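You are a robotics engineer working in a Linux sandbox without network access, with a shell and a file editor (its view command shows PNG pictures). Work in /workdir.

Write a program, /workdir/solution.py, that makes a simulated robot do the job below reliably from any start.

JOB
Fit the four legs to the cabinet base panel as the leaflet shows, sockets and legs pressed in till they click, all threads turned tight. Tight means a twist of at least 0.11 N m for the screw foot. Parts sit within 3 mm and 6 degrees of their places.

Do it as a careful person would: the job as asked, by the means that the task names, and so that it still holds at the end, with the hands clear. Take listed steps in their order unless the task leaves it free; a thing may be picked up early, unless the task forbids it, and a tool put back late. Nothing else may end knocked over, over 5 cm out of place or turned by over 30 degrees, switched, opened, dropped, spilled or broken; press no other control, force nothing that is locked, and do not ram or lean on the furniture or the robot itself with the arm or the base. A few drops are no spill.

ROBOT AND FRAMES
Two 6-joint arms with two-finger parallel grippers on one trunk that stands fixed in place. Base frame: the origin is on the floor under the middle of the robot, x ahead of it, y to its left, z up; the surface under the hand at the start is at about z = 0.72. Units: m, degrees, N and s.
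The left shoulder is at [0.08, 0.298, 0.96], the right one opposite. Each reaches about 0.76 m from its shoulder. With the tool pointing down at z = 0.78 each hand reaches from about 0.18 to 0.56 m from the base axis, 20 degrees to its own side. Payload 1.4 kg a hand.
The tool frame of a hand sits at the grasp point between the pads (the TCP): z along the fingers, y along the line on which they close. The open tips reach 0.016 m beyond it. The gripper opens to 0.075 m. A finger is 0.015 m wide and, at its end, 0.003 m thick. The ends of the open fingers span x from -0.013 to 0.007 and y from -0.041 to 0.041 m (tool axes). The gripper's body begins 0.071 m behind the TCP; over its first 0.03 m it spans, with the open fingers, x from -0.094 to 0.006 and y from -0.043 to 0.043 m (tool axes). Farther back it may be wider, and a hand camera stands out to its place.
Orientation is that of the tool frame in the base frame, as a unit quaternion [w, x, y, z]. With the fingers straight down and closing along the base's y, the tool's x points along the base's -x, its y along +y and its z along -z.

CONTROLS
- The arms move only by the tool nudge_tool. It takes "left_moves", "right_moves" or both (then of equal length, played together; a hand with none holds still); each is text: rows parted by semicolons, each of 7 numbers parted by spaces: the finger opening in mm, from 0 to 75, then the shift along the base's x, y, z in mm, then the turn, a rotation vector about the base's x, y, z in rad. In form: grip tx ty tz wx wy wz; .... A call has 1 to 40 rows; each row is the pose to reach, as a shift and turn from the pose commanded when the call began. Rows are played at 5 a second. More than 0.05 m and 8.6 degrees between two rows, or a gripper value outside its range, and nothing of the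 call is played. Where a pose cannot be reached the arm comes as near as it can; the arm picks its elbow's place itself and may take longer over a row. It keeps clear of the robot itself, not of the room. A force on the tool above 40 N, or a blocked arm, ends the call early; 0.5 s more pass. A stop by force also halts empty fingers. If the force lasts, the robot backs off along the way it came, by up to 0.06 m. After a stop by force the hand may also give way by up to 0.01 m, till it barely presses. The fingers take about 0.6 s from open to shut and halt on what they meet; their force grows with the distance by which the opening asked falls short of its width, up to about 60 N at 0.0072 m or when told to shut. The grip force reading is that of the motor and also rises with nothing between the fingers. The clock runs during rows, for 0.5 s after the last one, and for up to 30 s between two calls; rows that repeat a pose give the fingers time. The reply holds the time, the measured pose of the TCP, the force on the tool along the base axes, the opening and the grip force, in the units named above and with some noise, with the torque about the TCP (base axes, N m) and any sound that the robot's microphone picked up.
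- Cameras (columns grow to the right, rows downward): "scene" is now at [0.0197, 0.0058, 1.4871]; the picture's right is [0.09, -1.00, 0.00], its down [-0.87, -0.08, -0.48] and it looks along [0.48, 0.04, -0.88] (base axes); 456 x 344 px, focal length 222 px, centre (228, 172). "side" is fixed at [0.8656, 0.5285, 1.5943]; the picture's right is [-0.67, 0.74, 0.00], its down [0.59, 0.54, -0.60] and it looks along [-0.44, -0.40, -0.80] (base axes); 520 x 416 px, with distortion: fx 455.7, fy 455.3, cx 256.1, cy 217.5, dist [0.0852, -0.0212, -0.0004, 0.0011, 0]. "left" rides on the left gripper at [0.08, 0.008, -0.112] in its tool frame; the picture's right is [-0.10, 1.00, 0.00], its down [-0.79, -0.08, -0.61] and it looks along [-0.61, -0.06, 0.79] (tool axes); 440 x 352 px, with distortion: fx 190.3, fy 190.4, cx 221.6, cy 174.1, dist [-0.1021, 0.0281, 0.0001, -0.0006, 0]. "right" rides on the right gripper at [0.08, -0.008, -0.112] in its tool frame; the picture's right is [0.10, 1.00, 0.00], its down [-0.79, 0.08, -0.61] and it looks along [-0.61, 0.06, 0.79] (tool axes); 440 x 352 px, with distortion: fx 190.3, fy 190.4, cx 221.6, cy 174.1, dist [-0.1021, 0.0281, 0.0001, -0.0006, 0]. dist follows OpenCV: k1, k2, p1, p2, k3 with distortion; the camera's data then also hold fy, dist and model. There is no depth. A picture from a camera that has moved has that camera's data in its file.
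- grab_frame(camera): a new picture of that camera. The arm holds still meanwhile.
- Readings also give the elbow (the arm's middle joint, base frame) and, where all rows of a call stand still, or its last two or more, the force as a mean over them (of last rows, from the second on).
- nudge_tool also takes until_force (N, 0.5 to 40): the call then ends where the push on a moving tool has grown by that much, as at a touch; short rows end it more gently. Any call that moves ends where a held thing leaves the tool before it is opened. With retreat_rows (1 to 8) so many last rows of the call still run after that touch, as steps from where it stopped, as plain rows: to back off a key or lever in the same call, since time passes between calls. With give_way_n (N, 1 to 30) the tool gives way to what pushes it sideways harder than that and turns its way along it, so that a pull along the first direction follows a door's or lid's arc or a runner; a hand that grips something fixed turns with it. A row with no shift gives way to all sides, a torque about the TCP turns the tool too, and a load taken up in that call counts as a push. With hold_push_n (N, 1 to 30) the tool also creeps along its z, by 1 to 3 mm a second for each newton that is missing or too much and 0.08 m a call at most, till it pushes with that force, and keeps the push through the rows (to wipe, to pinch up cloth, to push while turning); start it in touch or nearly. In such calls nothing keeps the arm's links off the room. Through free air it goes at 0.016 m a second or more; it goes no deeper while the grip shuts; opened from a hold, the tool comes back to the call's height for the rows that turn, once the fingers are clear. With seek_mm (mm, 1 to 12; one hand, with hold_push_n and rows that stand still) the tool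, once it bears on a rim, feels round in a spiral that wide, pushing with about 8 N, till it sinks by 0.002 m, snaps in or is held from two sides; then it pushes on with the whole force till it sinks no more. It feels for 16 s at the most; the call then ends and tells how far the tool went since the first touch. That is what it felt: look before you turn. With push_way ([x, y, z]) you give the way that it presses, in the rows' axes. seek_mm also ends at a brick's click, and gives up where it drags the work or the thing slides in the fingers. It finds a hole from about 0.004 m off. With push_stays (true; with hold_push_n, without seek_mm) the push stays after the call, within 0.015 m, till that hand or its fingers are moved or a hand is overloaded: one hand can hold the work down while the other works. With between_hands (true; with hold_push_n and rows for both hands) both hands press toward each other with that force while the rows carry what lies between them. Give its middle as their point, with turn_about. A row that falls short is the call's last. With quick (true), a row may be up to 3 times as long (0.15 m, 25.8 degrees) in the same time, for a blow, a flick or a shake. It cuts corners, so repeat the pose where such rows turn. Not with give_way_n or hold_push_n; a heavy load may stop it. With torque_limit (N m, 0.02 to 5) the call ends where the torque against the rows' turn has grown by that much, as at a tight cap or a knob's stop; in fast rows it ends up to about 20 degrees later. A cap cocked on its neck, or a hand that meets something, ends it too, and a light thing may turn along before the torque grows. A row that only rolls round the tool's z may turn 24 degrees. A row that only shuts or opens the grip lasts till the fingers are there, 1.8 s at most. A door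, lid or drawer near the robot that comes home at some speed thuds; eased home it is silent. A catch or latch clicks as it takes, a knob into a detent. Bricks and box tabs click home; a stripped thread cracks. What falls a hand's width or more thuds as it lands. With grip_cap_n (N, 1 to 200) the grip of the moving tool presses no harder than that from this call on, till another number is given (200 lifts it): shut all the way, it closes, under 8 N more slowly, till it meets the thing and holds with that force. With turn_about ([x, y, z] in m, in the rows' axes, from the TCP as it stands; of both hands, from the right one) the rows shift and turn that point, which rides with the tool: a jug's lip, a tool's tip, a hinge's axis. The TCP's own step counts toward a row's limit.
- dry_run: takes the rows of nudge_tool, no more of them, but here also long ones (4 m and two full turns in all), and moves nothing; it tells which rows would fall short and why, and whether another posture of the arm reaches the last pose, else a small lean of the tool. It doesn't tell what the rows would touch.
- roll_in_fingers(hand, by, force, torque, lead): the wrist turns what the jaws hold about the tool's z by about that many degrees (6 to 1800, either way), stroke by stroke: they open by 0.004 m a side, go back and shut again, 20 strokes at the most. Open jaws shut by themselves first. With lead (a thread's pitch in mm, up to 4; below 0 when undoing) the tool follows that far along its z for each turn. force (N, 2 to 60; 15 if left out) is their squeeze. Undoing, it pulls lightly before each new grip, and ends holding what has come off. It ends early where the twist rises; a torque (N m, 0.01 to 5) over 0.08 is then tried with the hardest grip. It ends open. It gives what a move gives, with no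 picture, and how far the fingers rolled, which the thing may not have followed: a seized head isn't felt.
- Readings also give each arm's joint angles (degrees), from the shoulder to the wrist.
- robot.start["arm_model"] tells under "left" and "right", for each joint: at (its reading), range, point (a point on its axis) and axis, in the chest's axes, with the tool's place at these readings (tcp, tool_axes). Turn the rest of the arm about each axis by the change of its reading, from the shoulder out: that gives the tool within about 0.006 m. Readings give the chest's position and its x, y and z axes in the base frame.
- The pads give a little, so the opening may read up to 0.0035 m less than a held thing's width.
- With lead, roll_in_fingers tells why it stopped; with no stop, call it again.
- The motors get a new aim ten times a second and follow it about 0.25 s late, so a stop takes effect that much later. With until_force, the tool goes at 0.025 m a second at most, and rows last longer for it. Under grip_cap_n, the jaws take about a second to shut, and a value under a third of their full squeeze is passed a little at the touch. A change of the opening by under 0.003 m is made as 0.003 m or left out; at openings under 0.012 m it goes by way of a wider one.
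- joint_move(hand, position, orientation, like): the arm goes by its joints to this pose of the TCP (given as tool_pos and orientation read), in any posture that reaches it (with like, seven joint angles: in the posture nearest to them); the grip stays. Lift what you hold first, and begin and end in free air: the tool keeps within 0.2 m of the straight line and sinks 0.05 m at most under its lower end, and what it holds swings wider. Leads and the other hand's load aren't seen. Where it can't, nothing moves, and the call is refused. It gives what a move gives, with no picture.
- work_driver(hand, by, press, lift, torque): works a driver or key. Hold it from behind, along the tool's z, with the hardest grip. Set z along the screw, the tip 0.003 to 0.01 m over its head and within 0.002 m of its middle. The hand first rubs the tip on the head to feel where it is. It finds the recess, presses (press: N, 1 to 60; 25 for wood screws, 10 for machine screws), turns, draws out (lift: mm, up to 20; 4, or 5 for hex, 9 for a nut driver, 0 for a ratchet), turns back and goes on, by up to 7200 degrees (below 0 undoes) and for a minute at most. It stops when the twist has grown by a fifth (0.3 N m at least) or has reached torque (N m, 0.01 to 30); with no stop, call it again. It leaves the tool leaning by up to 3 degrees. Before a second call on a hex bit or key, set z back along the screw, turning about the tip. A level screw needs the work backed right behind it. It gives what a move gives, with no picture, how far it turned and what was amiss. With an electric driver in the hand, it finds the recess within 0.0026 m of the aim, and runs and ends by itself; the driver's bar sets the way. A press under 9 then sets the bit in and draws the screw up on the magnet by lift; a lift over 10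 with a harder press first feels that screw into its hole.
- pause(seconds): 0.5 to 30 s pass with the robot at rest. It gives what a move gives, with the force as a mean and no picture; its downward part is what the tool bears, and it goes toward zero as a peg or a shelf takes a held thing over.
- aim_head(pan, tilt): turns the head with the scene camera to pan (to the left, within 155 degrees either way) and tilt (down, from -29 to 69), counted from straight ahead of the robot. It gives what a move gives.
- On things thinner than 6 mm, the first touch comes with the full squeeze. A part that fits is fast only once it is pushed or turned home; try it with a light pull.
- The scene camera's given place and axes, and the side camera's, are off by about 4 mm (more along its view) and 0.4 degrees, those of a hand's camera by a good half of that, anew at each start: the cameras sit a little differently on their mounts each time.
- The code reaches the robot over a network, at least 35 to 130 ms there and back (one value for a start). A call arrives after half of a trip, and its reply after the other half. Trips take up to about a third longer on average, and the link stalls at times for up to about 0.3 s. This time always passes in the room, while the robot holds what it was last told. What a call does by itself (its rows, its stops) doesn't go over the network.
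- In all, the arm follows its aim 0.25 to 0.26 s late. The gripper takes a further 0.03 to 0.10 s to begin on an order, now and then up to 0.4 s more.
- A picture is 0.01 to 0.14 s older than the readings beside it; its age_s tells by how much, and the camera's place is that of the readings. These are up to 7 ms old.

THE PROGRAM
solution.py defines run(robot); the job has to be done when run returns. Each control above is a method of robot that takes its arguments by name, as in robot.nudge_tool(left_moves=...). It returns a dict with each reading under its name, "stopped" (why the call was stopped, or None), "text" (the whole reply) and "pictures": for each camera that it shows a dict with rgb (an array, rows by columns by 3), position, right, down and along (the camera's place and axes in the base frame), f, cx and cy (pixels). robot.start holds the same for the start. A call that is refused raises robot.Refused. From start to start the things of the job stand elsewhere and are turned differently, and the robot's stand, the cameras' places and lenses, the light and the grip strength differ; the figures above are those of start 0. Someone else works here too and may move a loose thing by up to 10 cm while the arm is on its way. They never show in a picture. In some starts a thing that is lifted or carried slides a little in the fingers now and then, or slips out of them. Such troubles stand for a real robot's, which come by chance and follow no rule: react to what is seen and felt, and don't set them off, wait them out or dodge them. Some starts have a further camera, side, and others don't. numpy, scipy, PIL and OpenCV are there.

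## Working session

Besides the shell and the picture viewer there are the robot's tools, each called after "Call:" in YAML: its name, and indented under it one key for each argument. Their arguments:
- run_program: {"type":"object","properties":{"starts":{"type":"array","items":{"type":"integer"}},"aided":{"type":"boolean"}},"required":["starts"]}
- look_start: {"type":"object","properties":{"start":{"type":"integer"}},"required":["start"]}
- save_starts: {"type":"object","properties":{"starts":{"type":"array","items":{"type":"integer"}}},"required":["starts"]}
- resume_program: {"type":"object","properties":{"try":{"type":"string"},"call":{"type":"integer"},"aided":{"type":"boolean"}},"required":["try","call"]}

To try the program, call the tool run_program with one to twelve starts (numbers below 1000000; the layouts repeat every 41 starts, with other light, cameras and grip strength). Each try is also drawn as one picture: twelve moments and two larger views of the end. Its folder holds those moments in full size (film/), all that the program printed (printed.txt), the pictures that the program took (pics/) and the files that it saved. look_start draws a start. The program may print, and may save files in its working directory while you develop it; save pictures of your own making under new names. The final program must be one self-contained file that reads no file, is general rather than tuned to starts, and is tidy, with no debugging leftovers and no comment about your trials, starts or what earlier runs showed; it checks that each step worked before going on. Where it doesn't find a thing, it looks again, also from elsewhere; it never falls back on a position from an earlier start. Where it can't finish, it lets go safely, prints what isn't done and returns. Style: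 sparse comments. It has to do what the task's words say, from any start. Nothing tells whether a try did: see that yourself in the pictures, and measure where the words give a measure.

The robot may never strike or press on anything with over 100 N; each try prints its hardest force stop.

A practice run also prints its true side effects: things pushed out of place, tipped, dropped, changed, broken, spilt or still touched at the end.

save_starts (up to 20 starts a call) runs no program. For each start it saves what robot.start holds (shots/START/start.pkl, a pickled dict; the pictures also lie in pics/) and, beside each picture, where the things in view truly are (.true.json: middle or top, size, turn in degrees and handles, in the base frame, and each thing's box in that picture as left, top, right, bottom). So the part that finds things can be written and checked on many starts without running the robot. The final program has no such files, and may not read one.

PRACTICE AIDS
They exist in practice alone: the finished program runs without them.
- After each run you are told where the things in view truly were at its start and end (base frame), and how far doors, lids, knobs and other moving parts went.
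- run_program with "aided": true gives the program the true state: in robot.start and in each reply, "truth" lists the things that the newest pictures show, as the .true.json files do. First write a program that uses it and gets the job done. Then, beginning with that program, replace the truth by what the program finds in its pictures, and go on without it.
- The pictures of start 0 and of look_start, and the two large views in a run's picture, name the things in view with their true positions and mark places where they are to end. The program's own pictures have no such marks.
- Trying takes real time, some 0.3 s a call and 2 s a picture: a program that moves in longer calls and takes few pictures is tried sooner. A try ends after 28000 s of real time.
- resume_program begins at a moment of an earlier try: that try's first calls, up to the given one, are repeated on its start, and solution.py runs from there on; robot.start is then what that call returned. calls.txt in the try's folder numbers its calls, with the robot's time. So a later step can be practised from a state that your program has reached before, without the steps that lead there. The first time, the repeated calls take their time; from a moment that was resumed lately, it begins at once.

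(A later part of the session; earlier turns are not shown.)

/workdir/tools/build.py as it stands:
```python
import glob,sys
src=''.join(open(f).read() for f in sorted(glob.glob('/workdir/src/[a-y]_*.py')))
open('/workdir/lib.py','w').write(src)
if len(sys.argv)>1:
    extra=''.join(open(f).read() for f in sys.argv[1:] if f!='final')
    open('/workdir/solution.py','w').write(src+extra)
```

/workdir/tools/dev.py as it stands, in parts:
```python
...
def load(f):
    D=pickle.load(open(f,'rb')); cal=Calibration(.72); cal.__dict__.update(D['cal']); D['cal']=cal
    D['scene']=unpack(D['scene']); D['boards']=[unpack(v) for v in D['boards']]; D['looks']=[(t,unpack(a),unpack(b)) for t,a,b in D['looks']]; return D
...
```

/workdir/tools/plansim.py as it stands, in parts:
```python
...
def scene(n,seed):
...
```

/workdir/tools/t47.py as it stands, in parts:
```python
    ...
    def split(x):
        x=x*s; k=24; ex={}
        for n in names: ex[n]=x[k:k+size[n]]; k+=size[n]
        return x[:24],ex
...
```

Call:
run_program:
  starts: [40,600,601,602,603,604,605,606,607,608,609,610]
  aided: false

```text
start 40: the program ran to its end; ended at 2013 s after 1277 calls; force stops 0; side effects: none; picture: runs/042_start40/film.png
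truly, at the start (base frame, m): cabinet base panel middle [0.49, -0.1, 0.729], turned -90.0 degrees; leg socket middle [0.415, 0.095, 0.752], turned 166.0 degrees; leg socket middle [0.505, 0.157, 0.756], turned 0.0 degrees; leg socket middle [0.567, -0.353, 0.741], turned -90.0 degrees; leg socket middle [0.434, -0.287, 0.746], turned -89.0 degrees; cabinet leg middle [0.425, 0.333, 0.767], turned 0.0 degrees; cabinet leg middle [0.505, 0.333, 0.767], turned 0.0 degrees; cabinet leg middle [0.615, -0.606, 0.736], turned 174.0 degrees; cabinet leg middle [0.425, -0.533, 0.767], turned -180.0 degrees; screw foot middle [0.425, 0.245, 0.744], turned 0.0 degrees; screw foot middle [0.571, 0.263, 0.737], turned 45.0 degrees; screw foot middle [0.571, -0.515, 0.737], turned 65.0 degrees; screw foot middle [0.425, -0.445, 0.744], turned -180.0 degrees; blue plug middle [0.33, 0.688, 0.738], turned 180.0 degrees; pine parts board middle [0.465, 0.245, 0.733], turned 0.0 degrees; green plug middle [0.37, 0.688, 0.738], turned -180.0 degrees
truly, at the end (base frame, m): cabinet base panel middle [0.489, -0.099, 0.729], turned -90.0 degrees; leg socket middle [0.55, -0.229, 0.747], turned -90.0 degrees; leg socket middle [0.552, 0.031, 0.747], turned -90.0 degrees; leg socket middle [0.428, 0.031, 0.747], turned -90.0 degrees; leg socket middle [0.426, -0.229, 0.747], turned 89.0 degrees; cabinet leg middle [0.428, 0.031, 0.786], turned 139.0 degrees; cabinet leg middle [0.552, 0.031, 0.786], turned -30.0 degrees; cabinet leg middle [0.55, -0.229, 0.786], turned -103.0 degrees; cabinet leg middle [0.426, -0.229, 0.786], turned 89.0 degrees; screw foot middle [0.428, 0.031, 0.825], turned -48.0 degrees; screw foot middle [0.552, 0.031, 0.825], turned -50.0 degrees; screw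 foot middle [0.55, -0.229, 0.825], turned -3.0 degrees; screw foot middle [0.426, -0.229, 0.825], turned -111.0 degrees; blue plug middle [0.18, 0.688, 0.738], turned -180.0 degrees; blue plug middle [0.33, 0.688, 0.738], turned 180.0 degrees; blue lead middle [0.255, 0.793, 0.735]
All sockets and legs have clicked and all feet are tight.

start 600: the program ran to its end; ended at 1824 s after 1161 calls; force stops 0; side effects: none; picture: runs/042_start600/film.png
truly, at the start (base frame, m): cabinet base panel middle [0.49, -0.1, 0.729], turned -90.0 degrees; leg socket middle [0.34, 0.097, 0.739], turned 76.0 degrees; leg socket middle [0.574, 0.126, 0.738], turned 82.0 degrees; leg socket middle [0.543, -0.307, 0.754], turned 131.0 degrees; leg socket middle [0.348, -0.256, 0.739], turned 80.0 degrees; cabinet leg middle [0.425, 0.333, 0.767], turned 0.0 degrees; cabinet leg middle [0.505, 0.333, 0.767], turned 0.0 degrees; cabinet leg middle [0.505, -0.533, 0.767], turned 180.0 degrees; cabinet leg middle [0.312, -0.574, 0.736], turned -73.0 degrees; screw foot middle [0.425, 0.245, 0.744], turned 0.0 degrees; screw foot middle [0.505, 0.245, 0.744], turned 0.0 degrees; screw foot middle [0.505, -0.445, 0.744], turned 180.0 degrees; screw foot middle [0.425, -0.445, 0.744], turned 180.0 degrees; pine parts board middle [0.465, 0.245, 0.733], turned 0.0 degrees; brown parts board middle [0.465, -0.445, 0.733], turned 180.0 degrees; cabinet leaflet middle [0.749, -0.122, 0.853], turned -84.0 degrees
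truly, at the end (base frame, m): cabinet base panel middle [0.492, -0.102, 0.729], turned -91.0 degrees; leg socket middle [0.432, 0.029, 0.747], turned 90.0 degrees; leg socket middle [0.556, 0.028, 0.747], turned 90.0 degrees; leg socket middle [0.553, -0.232, 0.747], turned 89.0 degrees; leg socket middle [0.429, -0.231, 0.747], turned 90.0 degrees; cabinet leg middle [0.432, 0.029, 0.786], turned 90.0 degrees; cabinet leg middle [0.556, 0.028, 0.786], turned -10.0 degrees; cabinet leg middle [0.553, -0.232, 0.786], turned -141.0 degrees; cabinet leg middle [0.429, -0.231, 0.786], turned 161.0 degrees; screw foot middle [0.432, 0.029, 0.825], turned 50.0 degrees; screw foot middle [0.556, 0.028, 0.825], turned 1.0 degrees; screw foot middle [0.553, -0.232, 0.825], turned 71.0 degrees; screw foot middle [0.429, -0.231, 0.825], turned -141.0 degrees; blue plug middle [0.33, 0.688, 0.738], turned 180.0 degrees; blue lead middle [0.255, 0.793, 0.735]
All sockets and legs have clicked and all feet are tight.

start 601: the program ran to its end; ended at 1730 s after 1126 calls; force stops 0; side effects: none; picture: runs/042_start601/film.png
truly, at the start (base frame, m): cabinet base panel middle [0.49, -0.05, 0.729], turned -90.0 degrees; leg socket middle [0.338, 0.182, 0.739], turned 42.0 degrees; leg socket middle [0.505, 0.207, 0.756], turned 0.0 degrees; leg socket middle [0.49, -0.295, 0.756], turned -175.0 degrees; leg socket middle [0.344, -0.283, 0.739], turned -81.0 degrees; cabinet leg middle [0.483, 0.478, 0.736], turned 172.0 degrees; cabinet leg middle [0.505, 0.383, 0.767], turned 0.0 degrees; cabinet leg middle [0.505, -0.47, 0.767], turned -175.0 degrees; cabinet leg middle [0.425, -0.477, 0.767], turned -175.0 degrees; screw foot middle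 [0.425, 0.295, 0.744], turned 0.0 degrees; screw foot middle [0.573, 0.319, 0.737], turned 117.0 degrees; screw foot middle [0.498, -0.382, 0.744], turned -175.0 degrees; screw foot middle [0.418, -0.389, 0.744], turned -175.0 degrees; brown parts board middle [0.458, -0.386, 0.733], turned -175.0 degrees; pine parts board middle [0.465, 0.295, 0.733], turned 0.0 degrees
truly, at the end (base frame, m): cabinet base panel middle [0.491, -0.05, 0.729], turned -90.0 degrees; leg socket middle [0.429, 0.08, 0.747], turned -90.0 degrees; leg socket middle [0.553, 0.08, 0.747], turned -90.0 degrees; leg socket middle [0.552, -0.18, 0.747], turned -90.0 degrees; leg socket middle [0.428, -0.18, 0.747], turned -90.0 degrees; cabinet leg middle [0.553, 0.08, 0.786], turned 89.0 degrees; cabinet leg middle [0.429, 0.08, 0.786], turned 120.0 degrees; cabinet leg middle [0.552, -0.18, 0.786], turned -130.0 degrees; cabinet leg middle [0.428, -0.18, 0.786], turned 90.0 degrees; screw foot middle [0.429, 0.08, 0.825], turned 140.0 degrees; screw foot middle [0.553, 0.08, 0.825], turned 150.0 degrees; screw foot middle [0.552, -0.18, 0.825], turned 121.0 degrees; screw foot middle [0.428, -0.18, 0.825], turned -140.0 degrees; blue plug middle [0.33, 0.738, 0.738], turned 180.0 degrees; green plug middle [0.37, 0.738, 0.738], turned -180.0 degrees
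Setback: the socket is not where it was seen
All sockets and legs have clicked and all feet are tight.

start 602: the program ran to its end; ended at 1718 s after 1099 calls; force stops 0; side effects: none; picture: runs/042_start602/film.png
truly, at the start (base frame, m): cabinet base panel middle [0.54, -0.096, 0.729], turned -89.0 degrees; leg socket middle [0.407, 0.1, 0.741], turned -88.0 degrees; leg socket middle [0.593, 0.109, 0.754], turned 81.0 degrees; leg socket middle [0.53, -0.349, 0.756], turned -179.0 degrees; leg socket middle [0.483, -0.203, 0.757], turned 20.0 degrees; cabinet leg middle [0.464, 0.335, 0.767], turned 1.0 degrees; cabinet leg middle [0.544, 0.337, 0.767], turned 1.0 degrees; cabinet leg middle [0.534, -0.525, 0.767], turned -179.0 degrees; cabinet leg middle [0.454, -0.527, 0.767], turned -179.0 degrees; screw foot middle [0.466, 0.247, 0.744], turned 1.0 degrees; screw foot middle [0.546, 0.249, 0.744], turned 1.0 degrees; screw foot middle [0.532, -0.437, 0.744], turned -179.0 degrees; screw foot middle [0.452, -0.439, 0.744], turned -179.0 degrees; blue plug middle [0.23, 0.688, 0.738], turned -180.0 degrees; blue plug middle [0.38, 0.688, 0.738], turned 180.0 degrees; green plug middle [0.42, 0.688, 0.738], turned -180.0 degrees
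truly, at the end (base frame, m): cabinet base panel middle [0.54, -0.096, 0.729], turned -88.0 degrees; leg socket middle [0.475, 0.032, 0.747], turned 91.0 degrees; leg socket middle [0.599, 0.036, 0.747], turned 92.0 degrees; leg socket middle [0.606, -0.224, 0.747], turned -88.0 degrees; leg socket middle [0.482, -0.227, 0.747], turned 91.0 degrees; cabinet leg middle [0.475, 0.032, 0.786], turned 52.0 degrees; cabinet leg middle [0.599, 0.036, 0.786], turned -48.0 degrees; cabinet leg middle [0.606, -0.224, 0.786], turned -128.0 degrees; cabinet leg middle [0.482, -0.227, 0.786], turned -139.0 degrees; screw foot middle [0.475, 0.032, 0.825], turned -179.0 degrees; screw foot middle [0.599, 0.036, 0.825], turned 51.0 degrees; screw foot middle [0.606, -0.224, 0.825], turned -139.0 degrees; screw foot middle [0.482, -0.227, 0.825], turned 162.0 degrees; blue plug middle [0.23, 0.688, 0.738], turned -180.0 degrees; blue lead middle [0.305, 0.793, 0.735]
All sockets and legs have clicked and all feet are tight.

start 603: the program ran to its end; ended at 2105 s after 1302 calls; force stops 0; side effects: none; picture: runs/042_start603/film.png
truly, at the start (base frame, m): cabinet base panel middle [0.54, -0.1, 0.729], turned -90.0 degrees; leg socket middle [0.425, 0.103, 0.743], turned -31.0 degrees; leg socket middle [0.555, 0.157, 0.756], turned 0.0 degrees; leg socket middle [0.555, -0.357, 0.756], turned -180.0 degrees; leg socket middle [0.455, -0.284, 0.746], turned 83.0 degrees; cabinet leg middle [0.475, 0.333, 0.767], turned 0.0 degrees; cabinet leg middle [0.555, 0.333, 0.767], turned 0.0 degrees; cabinet leg middle [0.468, -0.639, 0.736], turned 0.0 degrees; cabinet leg middle [0.475, -0.533, 0.767], turned -180.0 degrees; screw foot middle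 [0.475, 0.245, 0.744], turned 0.0 degrees; screw foot middle [0.555, 0.245, 0.744], turned 0.0 degrees; screw foot middle [0.378, -0.556, 0.737], turned -98.0 degrees; screw foot middle [0.475, -0.445, 0.744], turned -180.0 degrees; pine parts board middle [0.515, 0.245, 0.733], turned 0.0 degrees; brown parts board middle [0.515, -0.445, 0.733], turned -180.0 degrees
truly, at the end (base frame, m): cabinet base panel middle [0.543, -0.101, 0.729], turned -90.0 degrees; leg socket middle [0.605, 0.029, 0.747], turned 89.0 degrees; leg socket middle [0.481, 0.03, 0.747], turned -91.0 degrees; leg socket middle [0.604, -0.231, 0.747], turned -90.0 degrees; leg socket middle [0.48, -0.23, 0.747], turned -90.0 degrees; cabinet leg middle [0.481, 0.03, 0.786], turned 20.0 degrees; cabinet leg middle [0.605, 0.029, 0.786], turned -50.0 degrees; cabinet leg middle [0.604, -0.231, 0.786], turned 123.0 degrees; cabinet leg middle [0.48, -0.23, 0.786], turned 90.0 degrees; screw foot middle [0.481, 0.03, 0.825], turned -101.0 degrees; screw foot middle [0.605, 0.029, 0.825], turned -85.0 degrees; screw foot middle [0.604, -0.231, 0.825], turned -61.0 degrees; screw foot middle [0.48, -0.23, 0.825], turned -110.0 degrees; blue plug middle [0.23, 0.688, 0.738], turned -180.0 degrees; blue lead middle [0.305, 0.793, 0.735]
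All sockets and legs have clicked and all feet are tight.

start 604: the program ran to its end; ended at 1858 s after 1245 calls; force stops 0; side effects: none; picture: runs/042_start604/film.png
truly, at the start (base frame, m): cabinet base panel middle [0.542, -0.061, 0.729], turned -93.0 degrees; leg socket middle [0.38, 0.177, 0.739], turned 52.0 degrees; leg socket middle [0.556, 0.215, 0.756], turned 1.0 degrees; leg socket middle [0.548, -0.312, 0.756], turned -178.0 degrees; leg socket middle [0.475, -0.156, 0.757], turned 58.0 degrees; cabinet leg middle [0.473, 0.39, 0.767], turned 1.0 degrees; cabinet leg middle [0.553, 0.391, 0.767], turned 1.0 degrees; cabinet leg middle [0.554, -0.488, 0.767], turned -178.0 degrees; cabinet leg middle [0.419, -0.541, 0.736], turned -144.0 degrees; screw foot middle [0.474, 0.302, 0.744], turned 1.0 degrees; screw foot middle [0.554, 0.303, 0.744], turned 1.0 degrees; screw foot middle [0.551, -0.4, 0.744], turned -178.0 degrees; screw foot middle [0.471, -0.403, 0.744], turned -178.0 degrees; pine parts board middle [0.514, 0.302, 0.733], turned 1.0 degrees; brown parts board middle [0.511, -0.402, 0.733], turned -178.0 degrees
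truly, at the end (base frame, m): cabinet base panel middle [0.543, -0.062, 0.729], turned -93.0 degrees; leg socket middle [0.488, 0.071, 0.747], turned 86.0 degrees; leg socket middle [0.612, 0.065, 0.747], turned -93.0 degrees; leg socket middle [0.598, -0.195, 0.747], turned -93.0 degrees; leg socket middle [0.474, -0.188, 0.747], turned -94.0 degrees; cabinet leg middle [0.488, 0.071, 0.786], turned 147.0 degrees; cabinet leg middle [0.612, 0.065, 0.786], turned -107.0 degrees; cabinet leg middle [0.474, -0.188, 0.786], turned 147.0 degrees; cabinet leg middle [0.598, -0.195, 0.786], turned 144.0 degrees; screw foot middle [0.488, 0.071, 0.825], turned 117.0 degrees; screw foot middle [0.612, 0.065, 0.825], turned -13.0 degrees; screw foot middle [0.598, -0.195, 0.825], turned 158.0 degrees; screw foot middle [0.474, -0.188, 0.825], turned -101.0 degrees
Setback: the socket is not where it was seen
All sockets and legs have clicked and all feet are tight.

start 605: the program ran to its end; ended at 1645 s after 1015 calls; force stops 0; side effects: none; picture: runs/042_start605/film.png
truly, at the start (base frame, m): cabinet base panel middle [0.483, 0.004, 0.729], turned -90.0 degrees; leg socket middle [0.342, 0.305, 0.739], turned -78.0 degrees; leg socket middle [0.505, 0.257, 0.756], turned 0.0 degrees; leg socket middle [0.505, -0.257, 0.756], turned -180.0 degrees; leg socket middle [0.387, -0.186, 0.754], turned 58.0 degrees; cabinet leg middle [0.425, 0.433, 0.767], turned 0.0 degrees; cabinet leg middle [0.505, 0.433, 0.767], turned 0.0 degrees; cabinet leg middle [0.505, -0.433, 0.767], turned -180.0 degrees; cabinet leg middle [0.425, -0.433, 0.767], turned -180.0 degrees; screw foot middle [0.425, 0.345, 0.744], turned 0.0 degrees; screw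 foot middle [0.505, 0.345, 0.744], turned 0.0 degrees; screw foot middle [0.505, -0.345, 0.744], turned -180.0 degrees; screw foot middle [0.425, -0.345, 0.744], turned -180.0 degrees; pine parts board middle [0.465, 0.345, 0.733], turned 0.0 degrees; brown parts board middle [0.465, -0.345, 0.733], turned -180.0 degrees
truly, at the end (base frame, m): cabinet base panel middle [0.482, 0.004, 0.729], turned -90.0 degrees; leg socket middle [0.42, 0.134, 0.747], turned -89.0 degrees; leg socket middle [0.544, 0.135, 0.747], turned -90.0 degrees; leg socket middle [0.544, -0.125, 0.747], turned 90.0 degrees; leg socket middle [0.42, -0.126, 0.747], turned 90.0 degrees; cabinet leg middle [0.42, 0.134, 0.786], turned 90.0 degrees; cabinet leg middle [0.544, 0.135, 0.786], turned 171.0 degrees; cabinet leg middle [0.544, -0.125, 0.786], turned -180.0 degrees; cabinet leg middle [0.42, -0.126, 0.786], turned 90.0 degrees; screw foot middle [0.42, 0.134, 0.825], turned 100.0 degrees; screw foot middle [0.544, 0.135, 0.825], turned 130.0 degrees; screw foot middle [0.544, -0.125, 0.825], turned 160.0 degrees; screw foot middle [0.42, -0.126, 0.825], turned 91.0 degrees
All sockets and legs have clicked and all feet are tight.

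start 606: the program ran to its end; ended at 1757 s after 1184 calls; force stops 0; side effects: none; picture: runs/042_start606/film.png
truly, at the start (base frame, m): cabinet base panel middle [0.54, 0.0, 0.729], turned -90.0 degrees; leg socket middle [0.413, 0.199, 0.746], turned -170.0 degrees; leg socket middle [0.555, 0.257, 0.756], turned 0.0 degrees; leg socket middle [0.613, -0.239, 0.742], turned 74.0 degrees; leg socket middle [0.426, -0.143, 0.746], turned 34.0 degrees; cabinet leg middle [0.475, 0.433, 0.767], turned 0.0 degrees; cabinet leg middle [0.555, 0.433, 0.767], turned 0.0 degrees; cabinet leg middle [0.541, -0.438, 0.767], turned 178.0 degrees; cabinet leg middle [0.461, -0.435, 0.767], turned 178.0 degrees; screw foot middle [0.475, 0.345, 0.744], turned 0.0 degrees; screw foot middle [0.621, 0.324, 0.737], turned 59.0 degrees; screw foot middle [0.544, -0.35, 0.744], turned 178.0 degrees; screw foot middle [0.464, -0.347, 0.744], turned 178.0 degrees; brown parts board middle [0.504, -0.348, 0.733], turned 178.0 degrees; pine parts board middle [0.515, 0.345, 0.733], turned 0.0 degrees; blue plug middle [0.23, 0.788, 0.738], turned -180.0 degrees
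truly, at the end (base frame, m): cabinet base panel middle [0.543, 0.002, 0.729], turned -91.0 degrees; leg socket middle [0.603, -0.129, 0.747], turned 89.0 degrees; leg socket middle [0.606, 0.131, 0.747], turned -91.0 degrees; leg socket middle [0.482, 0.132, 0.747], turned 89.0 degrees; leg socket middle [0.479, -0.128, 0.747], turned 90.0 degrees; cabinet leg middle [0.482, 0.132, 0.786], turned 119.0 degrees; cabinet leg middle [0.606, 0.131, 0.786], turned -41.0 degrees; cabinet leg middle [0.603, -0.129, 0.786], turned -161.0 degrees; cabinet leg middle [0.479, -0.128, 0.786], turned -141.0 degrees; screw foot middle [0.482, 0.132, 0.825], turned 140.0 degrees; screw foot middle [0.606, 0.131, 0.825], turned 59.0 degrees; screw foot middle [0.603, -0.129, 0.825], turned -179.0 degrees; screw foot middle [0.479, -0.128, 0.825], turned -89.0 degrees
All sockets and legs have clicked and all feet are tight.

start 607: the program ran to its end; ended at 1749 s after 1091 calls; force stops 0; side effects: none; picture: runs/042_start607/film.png
truly, at the start (base frame, m): cabinet base panel middle [0.54, 0.0, 0.729], turned -90.0 degrees; leg socket middle [0.389, 0.307, 0.739], turned 23.0 degrees; leg socket middle [0.616, 0.214, 0.742], turned -107.0 degrees; leg socket middle [0.582, -0.261, 0.756], turned 178.0 degrees; leg socket middle [0.418, -0.14, 0.746], turned -1.0 degrees; cabinet leg middle [0.291, 0.365, 0.736], turned 116.0 degrees; cabinet leg middle [0.555, 0.433, 0.767], turned 0.0 degrees; cabinet leg middle [0.577, -0.437, 0.767], turned 178.0 degrees; cabinet leg middle [0.497, -0.434, 0.767], turned 178.0 degrees; screw foot middle [0.475, 0.345, 0.744], turned 0.0 degrees; screw foot middle [0.555, 0.345, 0.744], turned 0.0 degrees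; screw foot middle [0.579, -0.349, 0.744], turned 178.0 degrees; screw foot middle [0.499, -0.346, 0.744], turned 178.0 degrees; pine parts board middle [0.515, 0.345, 0.733], turned 0.0 degrees; brown parts board middle [0.539, -0.348, 0.733], turned 178.0 degrees
truly, at the end (base frame, m): cabinet base panel middle [0.543, 0.0, 0.729], turned -90.0 degrees; leg socket middle [0.605, 0.13, 0.747], turned 90.0 degrees; leg socket middle [0.481, 0.13, 0.747], turned 90.0 degrees; leg socket middle [0.605, -0.13, 0.747], turned -90.0 degrees; leg socket middle [0.481, -0.13, 0.747], turned -90.0 degrees; cabinet leg middle [0.605, 0.13, 0.786], turned 128.0 degrees; cabinet leg middle [0.481, 0.13, 0.786], turned -80.0 degrees; cabinet leg middle [0.605, -0.13, 0.786], turned -100.0 degrees; cabinet leg middle [0.481, -0.13, 0.786], turned -140.0 degrees; screw foot middle [0.481, 0.13, 0.825], turned -109.0 degrees; screw foot middle [0.605, 0.13, 0.825], turned 30.0 degrees; screw foot middle [0.605, -0.13, 0.825], turned 150.0 degrees; screw foot middle [0.481, -0.13, 0.825], turned 41.0 degrees
All sockets and legs have clicked and all feet are tight.

start 608: the program ran to its end; ended at 1908 s after 1228 calls; force stops 0; side effects: none; picture: runs/042_start608/film.png
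truly, at the start (base frame, m): cabinet base panel middle [0.482, -0.165, 0.729], turned -89.0 degrees; leg socket middle [0.354, 0.083, 0.742], turned 125.0 degrees; leg socket middle [0.505, 0.107, 0.756], turned 0.0 degrees; leg socket middle [0.475, -0.641, 0.743], turned 180.0 degrees; leg socket middle [0.419, -0.29, 0.757], turned 50.0 degrees; cabinet leg middle [0.425, 0.283, 0.767], turned 0.0 degrees; cabinet leg middle [0.505, 0.283, 0.767], turned 0.0 degrees; cabinet leg middle [0.505, -0.583, 0.767], turned 180.0 degrees; cabinet leg middle [0.549, -0.65, 0.736], turned 110.0 degrees; screw foot middle [0.425, 0.195, 0.744], turned 0.0 degrees; screw foot middle [0.505, 0.195, 0.744], turned 0.0 degrees; screw foot middle [0.505, -0.495, 0.744], turned -180.0 degrees; screw foot middle [0.425, -0.495, 0.744], turned -180.0 degrees; blue plug middle [0.33, 0.638, 0.738], turned 180.0 degrees; pine parts board middle [0.465, 0.195, 0.733], turned 0.0 degrees; green plug middle [0.37, 0.638, 0.738], turned -180.0 degrees
truly, at the end (base frame, m): cabinet base panel middle [0.484, -0.164, 0.729], turned -89.0 degrees; leg socket middle [0.543, -0.033, 0.747], turned -89.0 degrees; leg socket middle [0.419, -0.036, 0.747], turned -89.0 degrees; leg socket middle [0.549, -0.293, 0.747], turned -89.0 degrees; leg socket middle [0.425, -0.295, 0.747], turned 92.0 degrees; cabinet leg middle [0.543, -0.033, 0.786], turned -119.0 degrees; cabinet leg middle [0.419, -0.036, 0.786], turned -60.0 degrees; cabinet leg middle [0.425, -0.295, 0.786], turned 121.0 degrees; cabinet leg middle [0.549, -0.293, 0.786], turned -154.0 degrees; screw foot middle [0.419, -0.036, 0.825], turned -69.0 degrees; screw foot middle [0.543, -0.033, 0.825], turned 1.0 degrees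; screw foot middle [0.549, -0.293, 0.825], turned -169.0 degrees; screw foot middle [0.425, -0.295, 0.825], turned 132.0 degrees; blue plug middle [0.18, 0.638, 0.738], turned -180.0 degrees; blue plug middle [0.33, 0.638, 0.738], turned 180.0 degrees; blue lead middle [0.255, 0.743, 0.735]
All sockets and legs have clicked and all feet are tight.

start 609: the program ran to its end; ended at 1692 s after 1093 calls; force stops 0; side effects: none; picture: runs/042_start609/film.png
truly, at the start (base frame, m): cabinet base panel middle [0.49, -0.05, 0.729], turned -90.0 degrees; leg socket middle [0.325, 0.168, 0.739], turned 11.0 degrees; leg socket middle [0.505, 0.207, 0.756], turned 0.0 degrees; leg socket middle [0.506, -0.296, 0.756], turned -172.0 degrees; leg socket middle [0.347, -0.147, 0.738], turned 61.0 degrees; cabinet leg middle [0.425, 0.383, 0.767], turned 0.0 degrees; cabinet leg middle [0.655, 0.401, 0.736], turned -9.0 degrees; cabinet leg middle [0.53, -0.471, 0.767], turned -172.0 degrees; cabinet leg middle [0.45, -0.482, 0.767], turned -172.0 degrees; screw foot middle [0.425, 0.295, 0.744], turned 0.0 degrees; screw foot middle [0.505, 0.295, 0.744], turned 0.0 degrees; screw foot middle [0.518, -0.384, 0.744], turned -172.0 degrees; screw foot middle [0.438, -0.394, 0.744], turned -172.0 degrees; brown parts board middle [0.478, -0.389, 0.733], turned -172.0 degrees; pine parts board middle [0.465, 0.295, 0.733], turned 0.0 degrees; blue plug middle [0.33, 0.738, 0.738], turned 180.0 degrees
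truly, at the end (base frame, m): cabinet base panel middle [0.493, -0.048, 0.729], turned -90.0 degrees; leg socket middle [0.431, 0.082, 0.747], turned 90.0 degrees; leg socket middle [0.555, 0.082, 0.747], turned -90.0 degrees; leg socket middle [0.555, -0.178, 0.747], turned 90.0 degrees; leg socket middle [0.431, -0.178, 0.747], turned 90.0 degrees; cabinet leg middle [0.431, 0.082, 0.786], turned 120.0 degrees; cabinet leg middle [0.555, 0.082, 0.786], turned -160.0 degrees; cabinet leg middle [0.555, -0.178, 0.786], turned -130.0 degrees; cabinet leg middle [0.431, -0.178, 0.786], turned -150.0 degrees; screw foot middle [0.431, 0.082, 0.825], turned 130.0 degrees; screw foot middle [0.555, 0.082, 0.825], turned -19.0 degrees; screw foot middle [0.555, -0.178, 0.825], turned 0.0 degrees; screw foot middle [0.431, -0.178, 0.825], turned 81.0 degrees; blue plug middle [0.18, 0.738, 0.738], turned -180.0 degrees; blue plug middle [0.33, 0.738, 0.738], turned 180.0 degrees
Setback: the socket is not where it was seen
All sockets and legs have clicked and all feet are tight.

start 610: the program ran to its end; ended at 1647 s after 1021 calls; force stops 0; side effects: none; picture: runs/042_start610/film.png
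truly, at the start (base frame, m): cabinet base panel middle [0.479, -0.048, 0.729], turned -90.0 degrees; leg socket middle [0.366, 0.21, 0.743], turned 77.0 degrees; leg socket middle [0.511, 0.217, 0.756], turned 4.0 degrees; leg socket middle [0.505, -0.307, 0.756], turned -180.0 degrees; leg socket middle [0.379, -0.234, 0.746], turned -71.0 degrees; cabinet leg middle [0.419, 0.387, 0.767], turned 4.0 degrees; cabinet leg middle [0.498, 0.392, 0.767], turned 4.0 degrees; cabinet leg middle [0.63, -0.488, 0.736], turned 124.0 degrees; cabinet leg middle [0.425, -0.483, 0.767], turned 180.0 degrees; screw foot middle [0.425, 0.299, 0.744], turned 4.0 degrees; screw foot middle [0.505, 0.304, 0.744], turned 4.0 degrees; screw foot middle [0.505, -0.395, 0.744], turned 180.0 degrees; screw foot middle [0.425, -0.395, 0.744], turned 180.0 degrees; pine parts board middle [0.465, 0.302, 0.733], turned 4.0 degrees; brown parts board middle [0.465, -0.395, 0.733], turned -180.0 degrees
truly, at the end (base frame, m): cabinet base panel middle [0.48, -0.047, 0.729], turned -90.0 degrees; leg socket middle [0.418, 0.083, 0.747], turned 90.0 degrees; leg socket middle [0.542, 0.083, 0.747], turned -90.0 degrees; leg socket middle [0.542, -0.177, 0.747], turned -90.0 degrees; leg socket middle [0.418, -0.177, 0.747], turned -90.0 degrees; cabinet leg middle [0.418, 0.083, 0.786], turned 90.0 degrees; cabinet leg middle [0.542, 0.083, 0.786], turned -10.0 degrees; cabinet leg middle [0.542, -0.177, 0.786], turned -89.0 degrees; cabinet leg middle [0.418, -0.177, 0.786], turned 90.0 degrees; screw foot middle [0.418, 0.083, 0.825], turned -150.0 degrees; screw foot middle [0.542, 0.083, 0.825], turned -17.0 degrees; screw foot middle [0.542, -0.177, 0.825], turned 20.0 degrees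; screw foot middle [0.418, -0.177, 0.825], turned -140.0 degrees; blue plug middle [0.33, 0.738, 0.738], turned 180.0 degrees
All sockets and legs have clicked and all feet are tight.
```

```bash
cd /workdir; cmp solution.py bak/final_1.py && echo same; ls runs/042_start40 | head -20; ls runs/042_start40/film; for d in runs/042_*; do echo $d $(cat $d/printed.txt | tr '\n' '|'); done
```

```text
same
calls.txt
film
film.png
pics
printed.txt
solution.py
00_0s.png
01_47s.png
02_115s.png
03_190s.png
04_298s.png
05_464s.png
06_711s.png
07_880s.png
08_1090s.png
09_1344s.png
10_1656s.png
11_2013s.png
runs/042_start40 All sockets and legs have clicked and all feet are tight.|
runs/042_start600 All sockets and legs have clicked and all feet are tight.|
runs/042_start601 Setback: the socket is not where it was seen|All sockets and legs have clicked and all feet are tight.|
runs/042_start602 All sockets and legs have clicked and all feet are tight.|
runs/042_start603 All sockets and legs have clicked and all feet are tight.|
runs/042_start604 Setback: the socket is not where it was seen|All sockets and legs have clicked and all feet are tight.|
runs/042_start605 All sockets and legs have clicked and all feet are tight.|
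runs/042_start606 All sockets and legs have clicked and all feet are tight.|
runs/042_start607 All sockets and legs have clicked and all feet are tight.|
runs/042_start608 All sockets and legs have clicked and all feet are tight.|
runs/042_start609 Setback: the socket is not where it was seen|All sockets and legs have clicked and all feet are tight.|
runs/042_start610 All sockets and legs have clicked and all feet are tight.|
```

View /workdir/runs/042_start40/film.png

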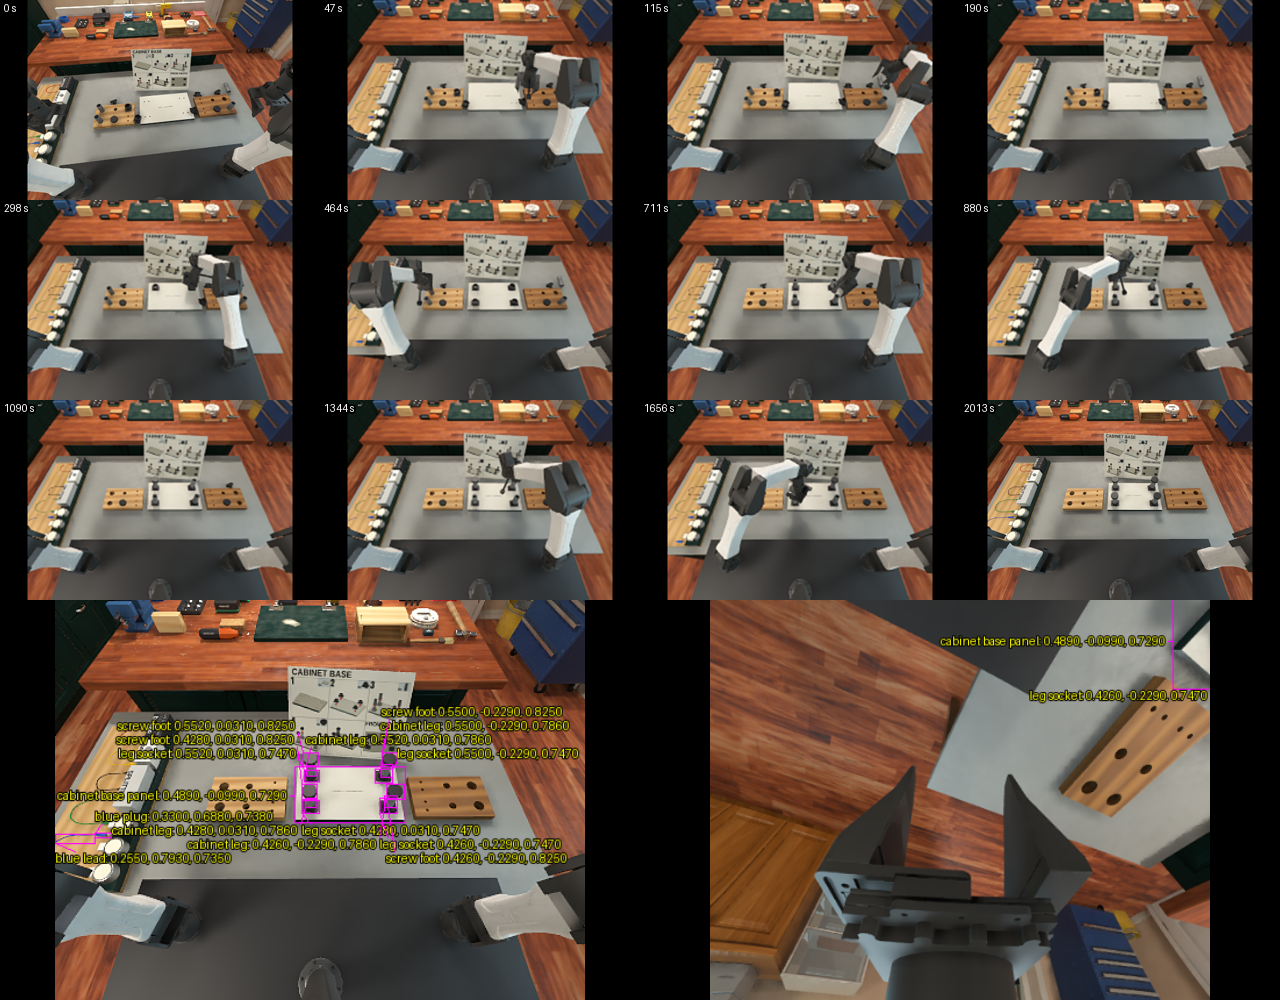

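```bash
cd /workdir; ls v | head -80; ls runs/042_start40/pics | head; ls runs/042_start40/pics | wc -l; head -20 runs/042_start40/calls.txt
```

```text
a.png
b.png
c.png
d.png
legcand.pkl
legset.pkl
legtrue.pkl
mean_left.png
mean_right.png
t1.pkl
t2.pkl
t32.pkl
000_left.json
000_left.png
000_right.json
000_right.png
000_scene.json
000_scene.png
000_side.json
000_side.png
007_scene.json
007_scene.png
278
1 2.8 s nudge_tool
2 4.0 s pause
3 6.8 s nudge_tool
4 7.9 s pause
5 9.1 s aim_head
6 9.3 s grab_frame
7 18.1 s nudge_tool
8 19.3 s pause
9 20.4 s pause
10 20.6 s grab_frame
11 22.9 s nudge_tool
12 24.0 s pause
13 24.1 s grab_frame
14 29.0 s nudge_tool
15 30.2 s pause
16 33.8 s nudge_tool
17 34.9 s pause
18 35.1 s grab_frame
19 37.9 s nudge_tool
20 39.1 s pause
```

```bash
cd /workdir; python3 - <<'E'
import pickle,glob,numpy as np,re
for f in sorted(glob.glob('/workdir/runs/041_*/log.pkl')):
    log=pickle.load(open(f,'rb'))
    out=[]
    for i,(n,k,o) in enumerate(log):
        if n=='nudge_tool' and k.get('torque_limit')==0.1 and isinstance(o,dict):
            side='left' if 'left_moves' in k else 'right'
            # moment before the stroke's first twist (grip just shut), and at rest after the second
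            j=i-1
            while not (log[j][0]=='nudge_tool' and log[j][1].get('torque_limit')==0.2): j-=1
            m0=log[j-1][2][side+'_moment'][2]; m1=log[i+1][2][side+'_moment'][2]
            out.append(f"{m1-m0:+.2f}{'' if 'torque' in str(o['stopped']) else '(no stop)'}")
    print(f.split('/')[-2],out)
print(log[i][2]['text'][:100])
for i,(n,k,o) in enumerate(log):
    if n=='nudge_tool' and k.get('torque_limit') and o['stopped']:
        print(k['torque_limit'],o['stopped'])
E
python3 - <<'E'
import cv2,glob,json,numpy as np
best=[]
for f in glob.glob('/workdir/runs/042_start60[0-5]/pics/*_[lr]*.json'):
    j=json.load(open(f))
    p=np.array(j['position']); a=np.array(j['along'])
    t=np.array([0.72,-0.08,0.85])-p; d=np.linalg.norm(t)
    best.append((a@t/d,d,f))
best.sort(reverse=True)
print(best[:4])
ims=[cv2.resize(cv2.imread(b[2].replace('.json','.png')),None,fx=1.7,fy=1.7,interpolation=cv2.INTER_CUBIC) for b in best[:2]]
cv2.imwrite('/workdir/v/a.png',np.hstack(ims))
s=cv2.imread('/workdir/runs/042_start600/pics/007_scene.png') if glob.glob('/workdir/runs/042_start600/pics/007_scene.png') else cv2.imread(sorted(glob.glob('/workdir/runs/042_start600/pics/*scene.png'))[1])
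cv2.imwrite('/workdir/v/b.png',cv2.resize(s[40:160,170:330],None,fx=7,fy=7,interpolation=cv2.INTER_CUBIC))
E
```

```text
041_start411 ['+0.04', '+0.03', '+0.04', '+0.03']
041_start414 ['+0.07', '+0.03', '+0.01', '+0.00']
041_start419 ['+0.05', '+0.07', '+0.06', '-0.01']
041_start454 ['-0.08', '+0.07', '-0.02', '+0.08']
041_start462 ['-0.02', '+0.06', '+0.06', '+0.01']
041_start465 ['+0.07', '+0.05', '+0.04', '+0.08']
041_start471 ['-0.14', '-0.03', '+0.02', '-0.01']
041_start472 ['+0.16', '+0.04', '+0.01', '+0.05']
041_start495 ['-0.01', '-0.04', '+0.00', '-0.01']
041_start502 ['+0.02', '+0.02', '-0.04', '-0.04']
041_start521 ['+0.07', '-0.08', '+0.07', '-0.02']
041_start526 ['+0.02', '-0.01', '+0.04', '+0.02']
time_s: 1991.2
left_tool_pos: [0.1081, 0.5022, 1.0033]
left_orientation: [0.027, -0.58, 0.814, 0.008
0.2 stopped in row 24 (right hand): the torque grew by the amount asked; the commanded pose is now the measured one
0.1 stopped in row 3 (right hand): the torque grew by the amount asked; the commanded pose is now the measured one
0.2 stopped in row 33 (right hand): the torque grew by the amount asked; the commanded pose is now the measured one
0.1 stopped in row 3 (right hand): the torque grew by the amount asked; the commanded pose is now the measured one
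0.2 stopped in row 33 (right hand): the torque grew by the amount asked; the commanded pose is now the measured one
0.1 stopped in row 4 (right hand): the torque grew by the amount asked; the commanded pose is now the measured one
0.2 stopped in row 33 (right hand): the torque grew by the amount asked; the commanded pose is now the measured one
0.1 stopped in row 3 (right hand): the torque grew by the amount asked; the commanded pose is now the measured one
[(np.float64(0.997746145219066), np.float64(0.34290204140541364), '/workdir/runs/042_start600/pics/572_left.json'), (np.float64(0.9955007749428789), np.float64(0.31362519031480873), '/workdir/runs/042_start602/pics/486_left.json'), (np.float64(0.9948171807163243), np.float64(0.30039299259470087), '/workdir/runs/042_start603/pics/559_left.json'), (np.float64(0.9945083291052158), np.float64(0.2969591217659427), '/workdir/runs/042_start603/pics/580_left.json')]
```

```bash
cd /workdir; python3 - <<'E'
import pickle,glob,numpy as np,re
log=pickle.load(open('/workdir/runs/041_start526/log.pkl','rb'))
for i,(n,k,o) in enumerate(log):
    if n=='nudge_tool' and k.get('torque_limit')==0.1:
        side='left' if 'left_moves' in k else 'right'
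        for j in range(i-4,i+3):
            n,kk,oo=log[j]
            print(j,n,kk.get('torque_limit'),oo.get(side+'_moment'),oo.get(side+'_joint angles'),oo.get(side+'_grasp_force'))
        last=i
print(log[last][2]['text'])
print(log[last-2][2]['text'])
E
cat tools/dev_build.sh; sed -n 1,200p tools/x_dev.py | tail -60; grep -- "-- state" runs/041_start526/dev.txt | tail -3
```

```text
821 nudge_tool None [0.04, 0.01, -0.02] [21.9, 56.0, 0.0, 56.1, 47.6, 53.0, -67.3] 12.9
822 pause None [0.06, -0.03, 0.01] [21.9, 56.0, 0.0, 56.1, 47.6, 53.0, -67.3] 12.7
823 nudge_tool 0.2 [-0.01, 0.12, -0.07] [34.2, 41.5, 0.0, 85.0, 13.3, 108.2, 18.6] 10.3
824 pause None [-0.04, 0.06, -0.09] [34.2, 41.5, 0.0, 85.0, 13.3, 108.3, 18.6] 10.3
825 nudge_tool 0.1 [0.01, 0.1, 0.0] [34.4, 41.7, 0.0, 84.7, 13.7, 108.8, 18.9] 10.5
826 pause None [0.02, 0.04, 0.03] [34.4, 41.7, 0.0, 84.7, 13.7, 108.8, 18.9] 10.6
827 nudge_tool None [-0.01, 0.01, -0.02] [34.4, 41.7, 0.0, 84.7, 13.7, 108.8, 18.9] 0.0
963 nudge_tool None [-0.04, 0.0, 0.02] [2.5, 51.5, 0.0, 59.1, 64.1, 80.6, -82.8] 13.6
964 pause None [-0.02, 0.02, 0.02] [2.5, 51.5, 0.0, 59.1, 64.1, 80.6, -82.8] 13.8
965 nudge_tool 0.2 [0.05, -0.01, -0.08] [1.0, 51.3, 0.0, 59.8, 58.3, 98.6, 39.4] 13.7
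966 pause None [0.05, 0.03, -0.03] [1.0, 51.3, 0.0, 59.8, 58.4, 98.6, 39.4] 13.8
967 nudge_tool 0.1 [0.07, -0.05, 0.0] [1.0, 51.4, 0.0, 59.7, 58.5, 98.7, 39.6] 13.8
968 pause None [0.06, -0.03, 0.01] [1.0, 51.4, 0.0, 59.7, 58.5, 98.7, 39.7] 13.2
969 nudge_tool None [0.0, -0.01, 0.01] [1.0, 51.4, 0.0, 59.7, 58.5, 98.7, 39.6] 0.0
1118 nudge_tool None [-0.03, 0.0, -0.04] [40.8, 42.4, 0.0, 74.7, 57.9, 85.0, -79.1] 12.0
1119 pause None [-0.07, 0.04, -0.03] [40.9, 42.5, 0.0, 74.7, 57.9, 85.0, -79.1] 12.3
1120 nudge_tool 0.2 [0.04, -0.01, -0.1] [35.8, 45.2, 0.0, 70.4, 57.4, 93.9, 39.5] 12.3
1121 pause None [0.04, -0.01, -0.03] [35.8, 45.2, 0.0, 70.4, 57.4, 93.9, 39.6] 12.3
1122 nudge_tool 0.1 [0.02, -0.02, 0.02] [35.7, 45.0, 0.0, 70.7, 57.2, 93.9, 39.6] 12.9
1123 pause None [-0.01, 0.0, 0.01] [35.7, 45.0, 0.0, 70.7, 57.2, 93.9, 39.7] 12.6
1124 nudge_tool None [0.03, 0.01, 0.07] [35.7, 45.0, 0.0, 70.7, 57.2, 93.9, 39.9] 0.0
1242 nudge_tool None [0.05, 0.1, 0.0] [7.0, 28.0, 0.0, 100.1, 48.7, 90.7, -63.4] 13.1
1243 pause None [0.01, 0.11, 0.01] [7.0, 28.0, 0.0, 100.1, 48.7, 90.7, -63.4] 12.1
1244 nudge_tool 0.2 [-0.02, -0.06, -0.01] [-3.4, 28.7, 0.0, 99.3, 48.8, 91.7, 49.9] 12.8
1245 pause None [-0.01, -0.02, 0.0] [-3.4, 28.7, 0.0, 99.3, 48.8, 91.7, 49.9] 12.5
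1246 nudge_tool 0.1 [0.0, 0.0, 0.03] [-3.4, 28.6, 0.0, 99.4, 48.7, 91.7, 50.0] 12.3
1247 pause None [0.03, 0.02, 0.03] [-3.4, 28.6, 0.0, 99.4, 48.7, 91.7, 50.0] 12.2
1248 nudge_tool None [-0.01, 0.01, -0.03] [-3.4, 28.6, 0.0, 99.4, 48.7, 91.7, 50.2] 0.1
time_s: 1981.0
left_tool_pos: [0.1081, 0.5022, 1.0033]
left_orientation: [0.027, -0.58, 0.814, 0.008]
left_contact_force: [-1.4, -0.3, -0.2]
left_moment: [0.02, -0.02, 0.01]
left_gripper_width: 0.0609
left_grasp_force: 0.1
left_joint angles: [-76.5, -7.0, 0.0, 105.4, 78.6, 88.7, -5.6]
left_elbow: [0.0569, 0.288, 1.2221]
right_tool_pos: [0.4232, -0.2928, 0.8457]
right_orientation: [0.032, 0.45, 0.893, -0.002]
right_contact_force: [0.5, 1.3, -0.1]
right_moment: [0.0, 0.0, 0.03]
right_gripper_width: 0.0458
right_grasp_force: 12.3
right_joint angles: [-3.4, 28.6, 0.0, 99.4, 48.7, 91.7, 50.0]
right_elbow: [0.2061, -0.309, 1.1921]
right joints allow a turn about the tool's z of: [60.0, -180.0]
chest position: [0.0001, 0.0, 0.96]
chest axes: [[1.0, 0.0, 0.0], [0.0, 1.0, 0.0], [0.0, 0.0, 1.0]]
head pan, tilt: [0.0, 59.9]
stopped in row 3 (right hand): the torque grew by the amount asked; the commanded pose is now the measured one
time_s: 1978.9
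left_tool_pos: [0.1081, 0.5022, 1.0033]
left_orientation: [0.027, -0.58, 0.814, 0.008]
left_contact_force: [0.0, 0.8, 0.8]
left_moment: [0.02, 0.0, 0.02]
left_gripper_width: 0.0609
left_grasp_force: 0.2
left_joint angles: [-76.5, -7.0, 0.0, 105.4, 78.6, 88.7, -5.6]
left_elbow: [0.0569, 0.288, 1.2221]
right_tool_pos: [0.4232, -0.2931, 0.8456]
right_orientation: [0.032, 0.449, 0.893, -0.002]
right_contact_force: [-3.2, 1.3, -0.3]
right_moment: [-0.02, -0.06, -0.01]
right_gripper_width: 0.0458
right_grasp_force: 12.8
right_joint angles: [-3.4, 28.7, 0.0, 99.3, 48.8, 91.7, 49.9]
right_elbow: [0.2069, -0.309, 1.192]
right joints allow a turn about the tool's z of: [60.0, -180.0]
chest position: [0.0001, 0.0, 0.96]
chest axes: [[1.0, 0.0, 0.0], [0.0, 1.0, 0.0], [0.0, 0.0, 1.0]]
head pan, tilt: [0.0, 59.9]
stopped in row 33 (right hand): the torque grew by the amount asked; the commanded pose is now the measured one
#!/bin/bash
# usage: dev_build.sh [folder call]
cd /workdir
if [ -n "$1" ]; then echo "RESUME = ('$1', $2)" > /tmp/resume.py; else echo "RESUME = None" > /tmp/resume.py; fi
python3 tools/build.py tools/x_log.py /tmp/resume.py tools/x_dev.py $EXTRA
    finally:
        if arm.held:
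            keep('in hand', _last_view[0], [Body(arm.held.shape, _last_view[0].tool @ arm.held.pose)])


_goal = [None]


@wrap(None, 'set_in')
def _(old, arm, goal):
    _goal[0] = goal
    old(arm, goal)


@wrap(None, 'set_down')
def _(old, arm, goal):
    _goal[0] = goal
    old(arm, goal)


@wrap(None, 'push_down')
def _(old, arm, force, rows, **k):
    if not arm.held or _goal[0] is None:
        note('  push (empty)', force)
        return old(arm, force, rows, **k)
    before = mg(_goal[0].pose, arm.pose @ arm.held.pose)
    r = old(arm, force, rows, **k)
    note('  push', force, k or '', before[:3], '->', mg(_goal[0].pose, arm.pose @ arm.held.pose), 'F', arm.reading('contact_force'))
    return r


@wrap(None, 'lean')
def _(old, arm, posture, give, before, force):
    r = old(arm, posture, give, before, force)
    note('  lean', force, mg(_goal[0].pose, arm.pose @ arm.held.pose), 'F', arm.reading('contact_force'), 'M', arm.reading('moment'))
    return r


@wrap(None, 'best_stroke')
def _(old, rig, foot):
    r = old(rig, foot)
    note('STROKE', r[0].side, np.round(np.array(r[1:]) / RAD))
    return r


@wrap(None, 'twist')
def _(old, arm, foot, angle, step, torque, *a):
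    r = old(arm, foot, angle, step, torque, *a)
    T = things()
    t = [t for t in T if 'foot' in t['name'] and np.linalg.norm(np.array(t['centre']) - foot.middle) < 0.03]
    note('  twist', round(foot.turned / RAD), 'by', round(r[0] / RAD, 1), r[1], 'M', arm.reading('moment'), 'F', arm.reading('contact_force'), f'w {arm.opening * 1000:.1f}',
         'panel', (arm.rig.calibration.x[1:4] * [1000, 1000, 1 / RAD]).round(1), [(x['centre'], x['yaw'], x['tilt']) for x in t], [(d * angle * 1000).round(1) for d in a])
    return r


@wrap(None, 'thread_left')
def _(old, arm, foot):
    r = old(arm, foot)
    note('  thread left', round(r / RAD), f'{share(support(foot, _last_view, arm.rig.bodies(foot))):.2f}')
    return r
1007 1606s -- state 1007 real 1995
1128 1794s -- state 1128 real 2345
1157 1829s -- state 1157 real 2396
```

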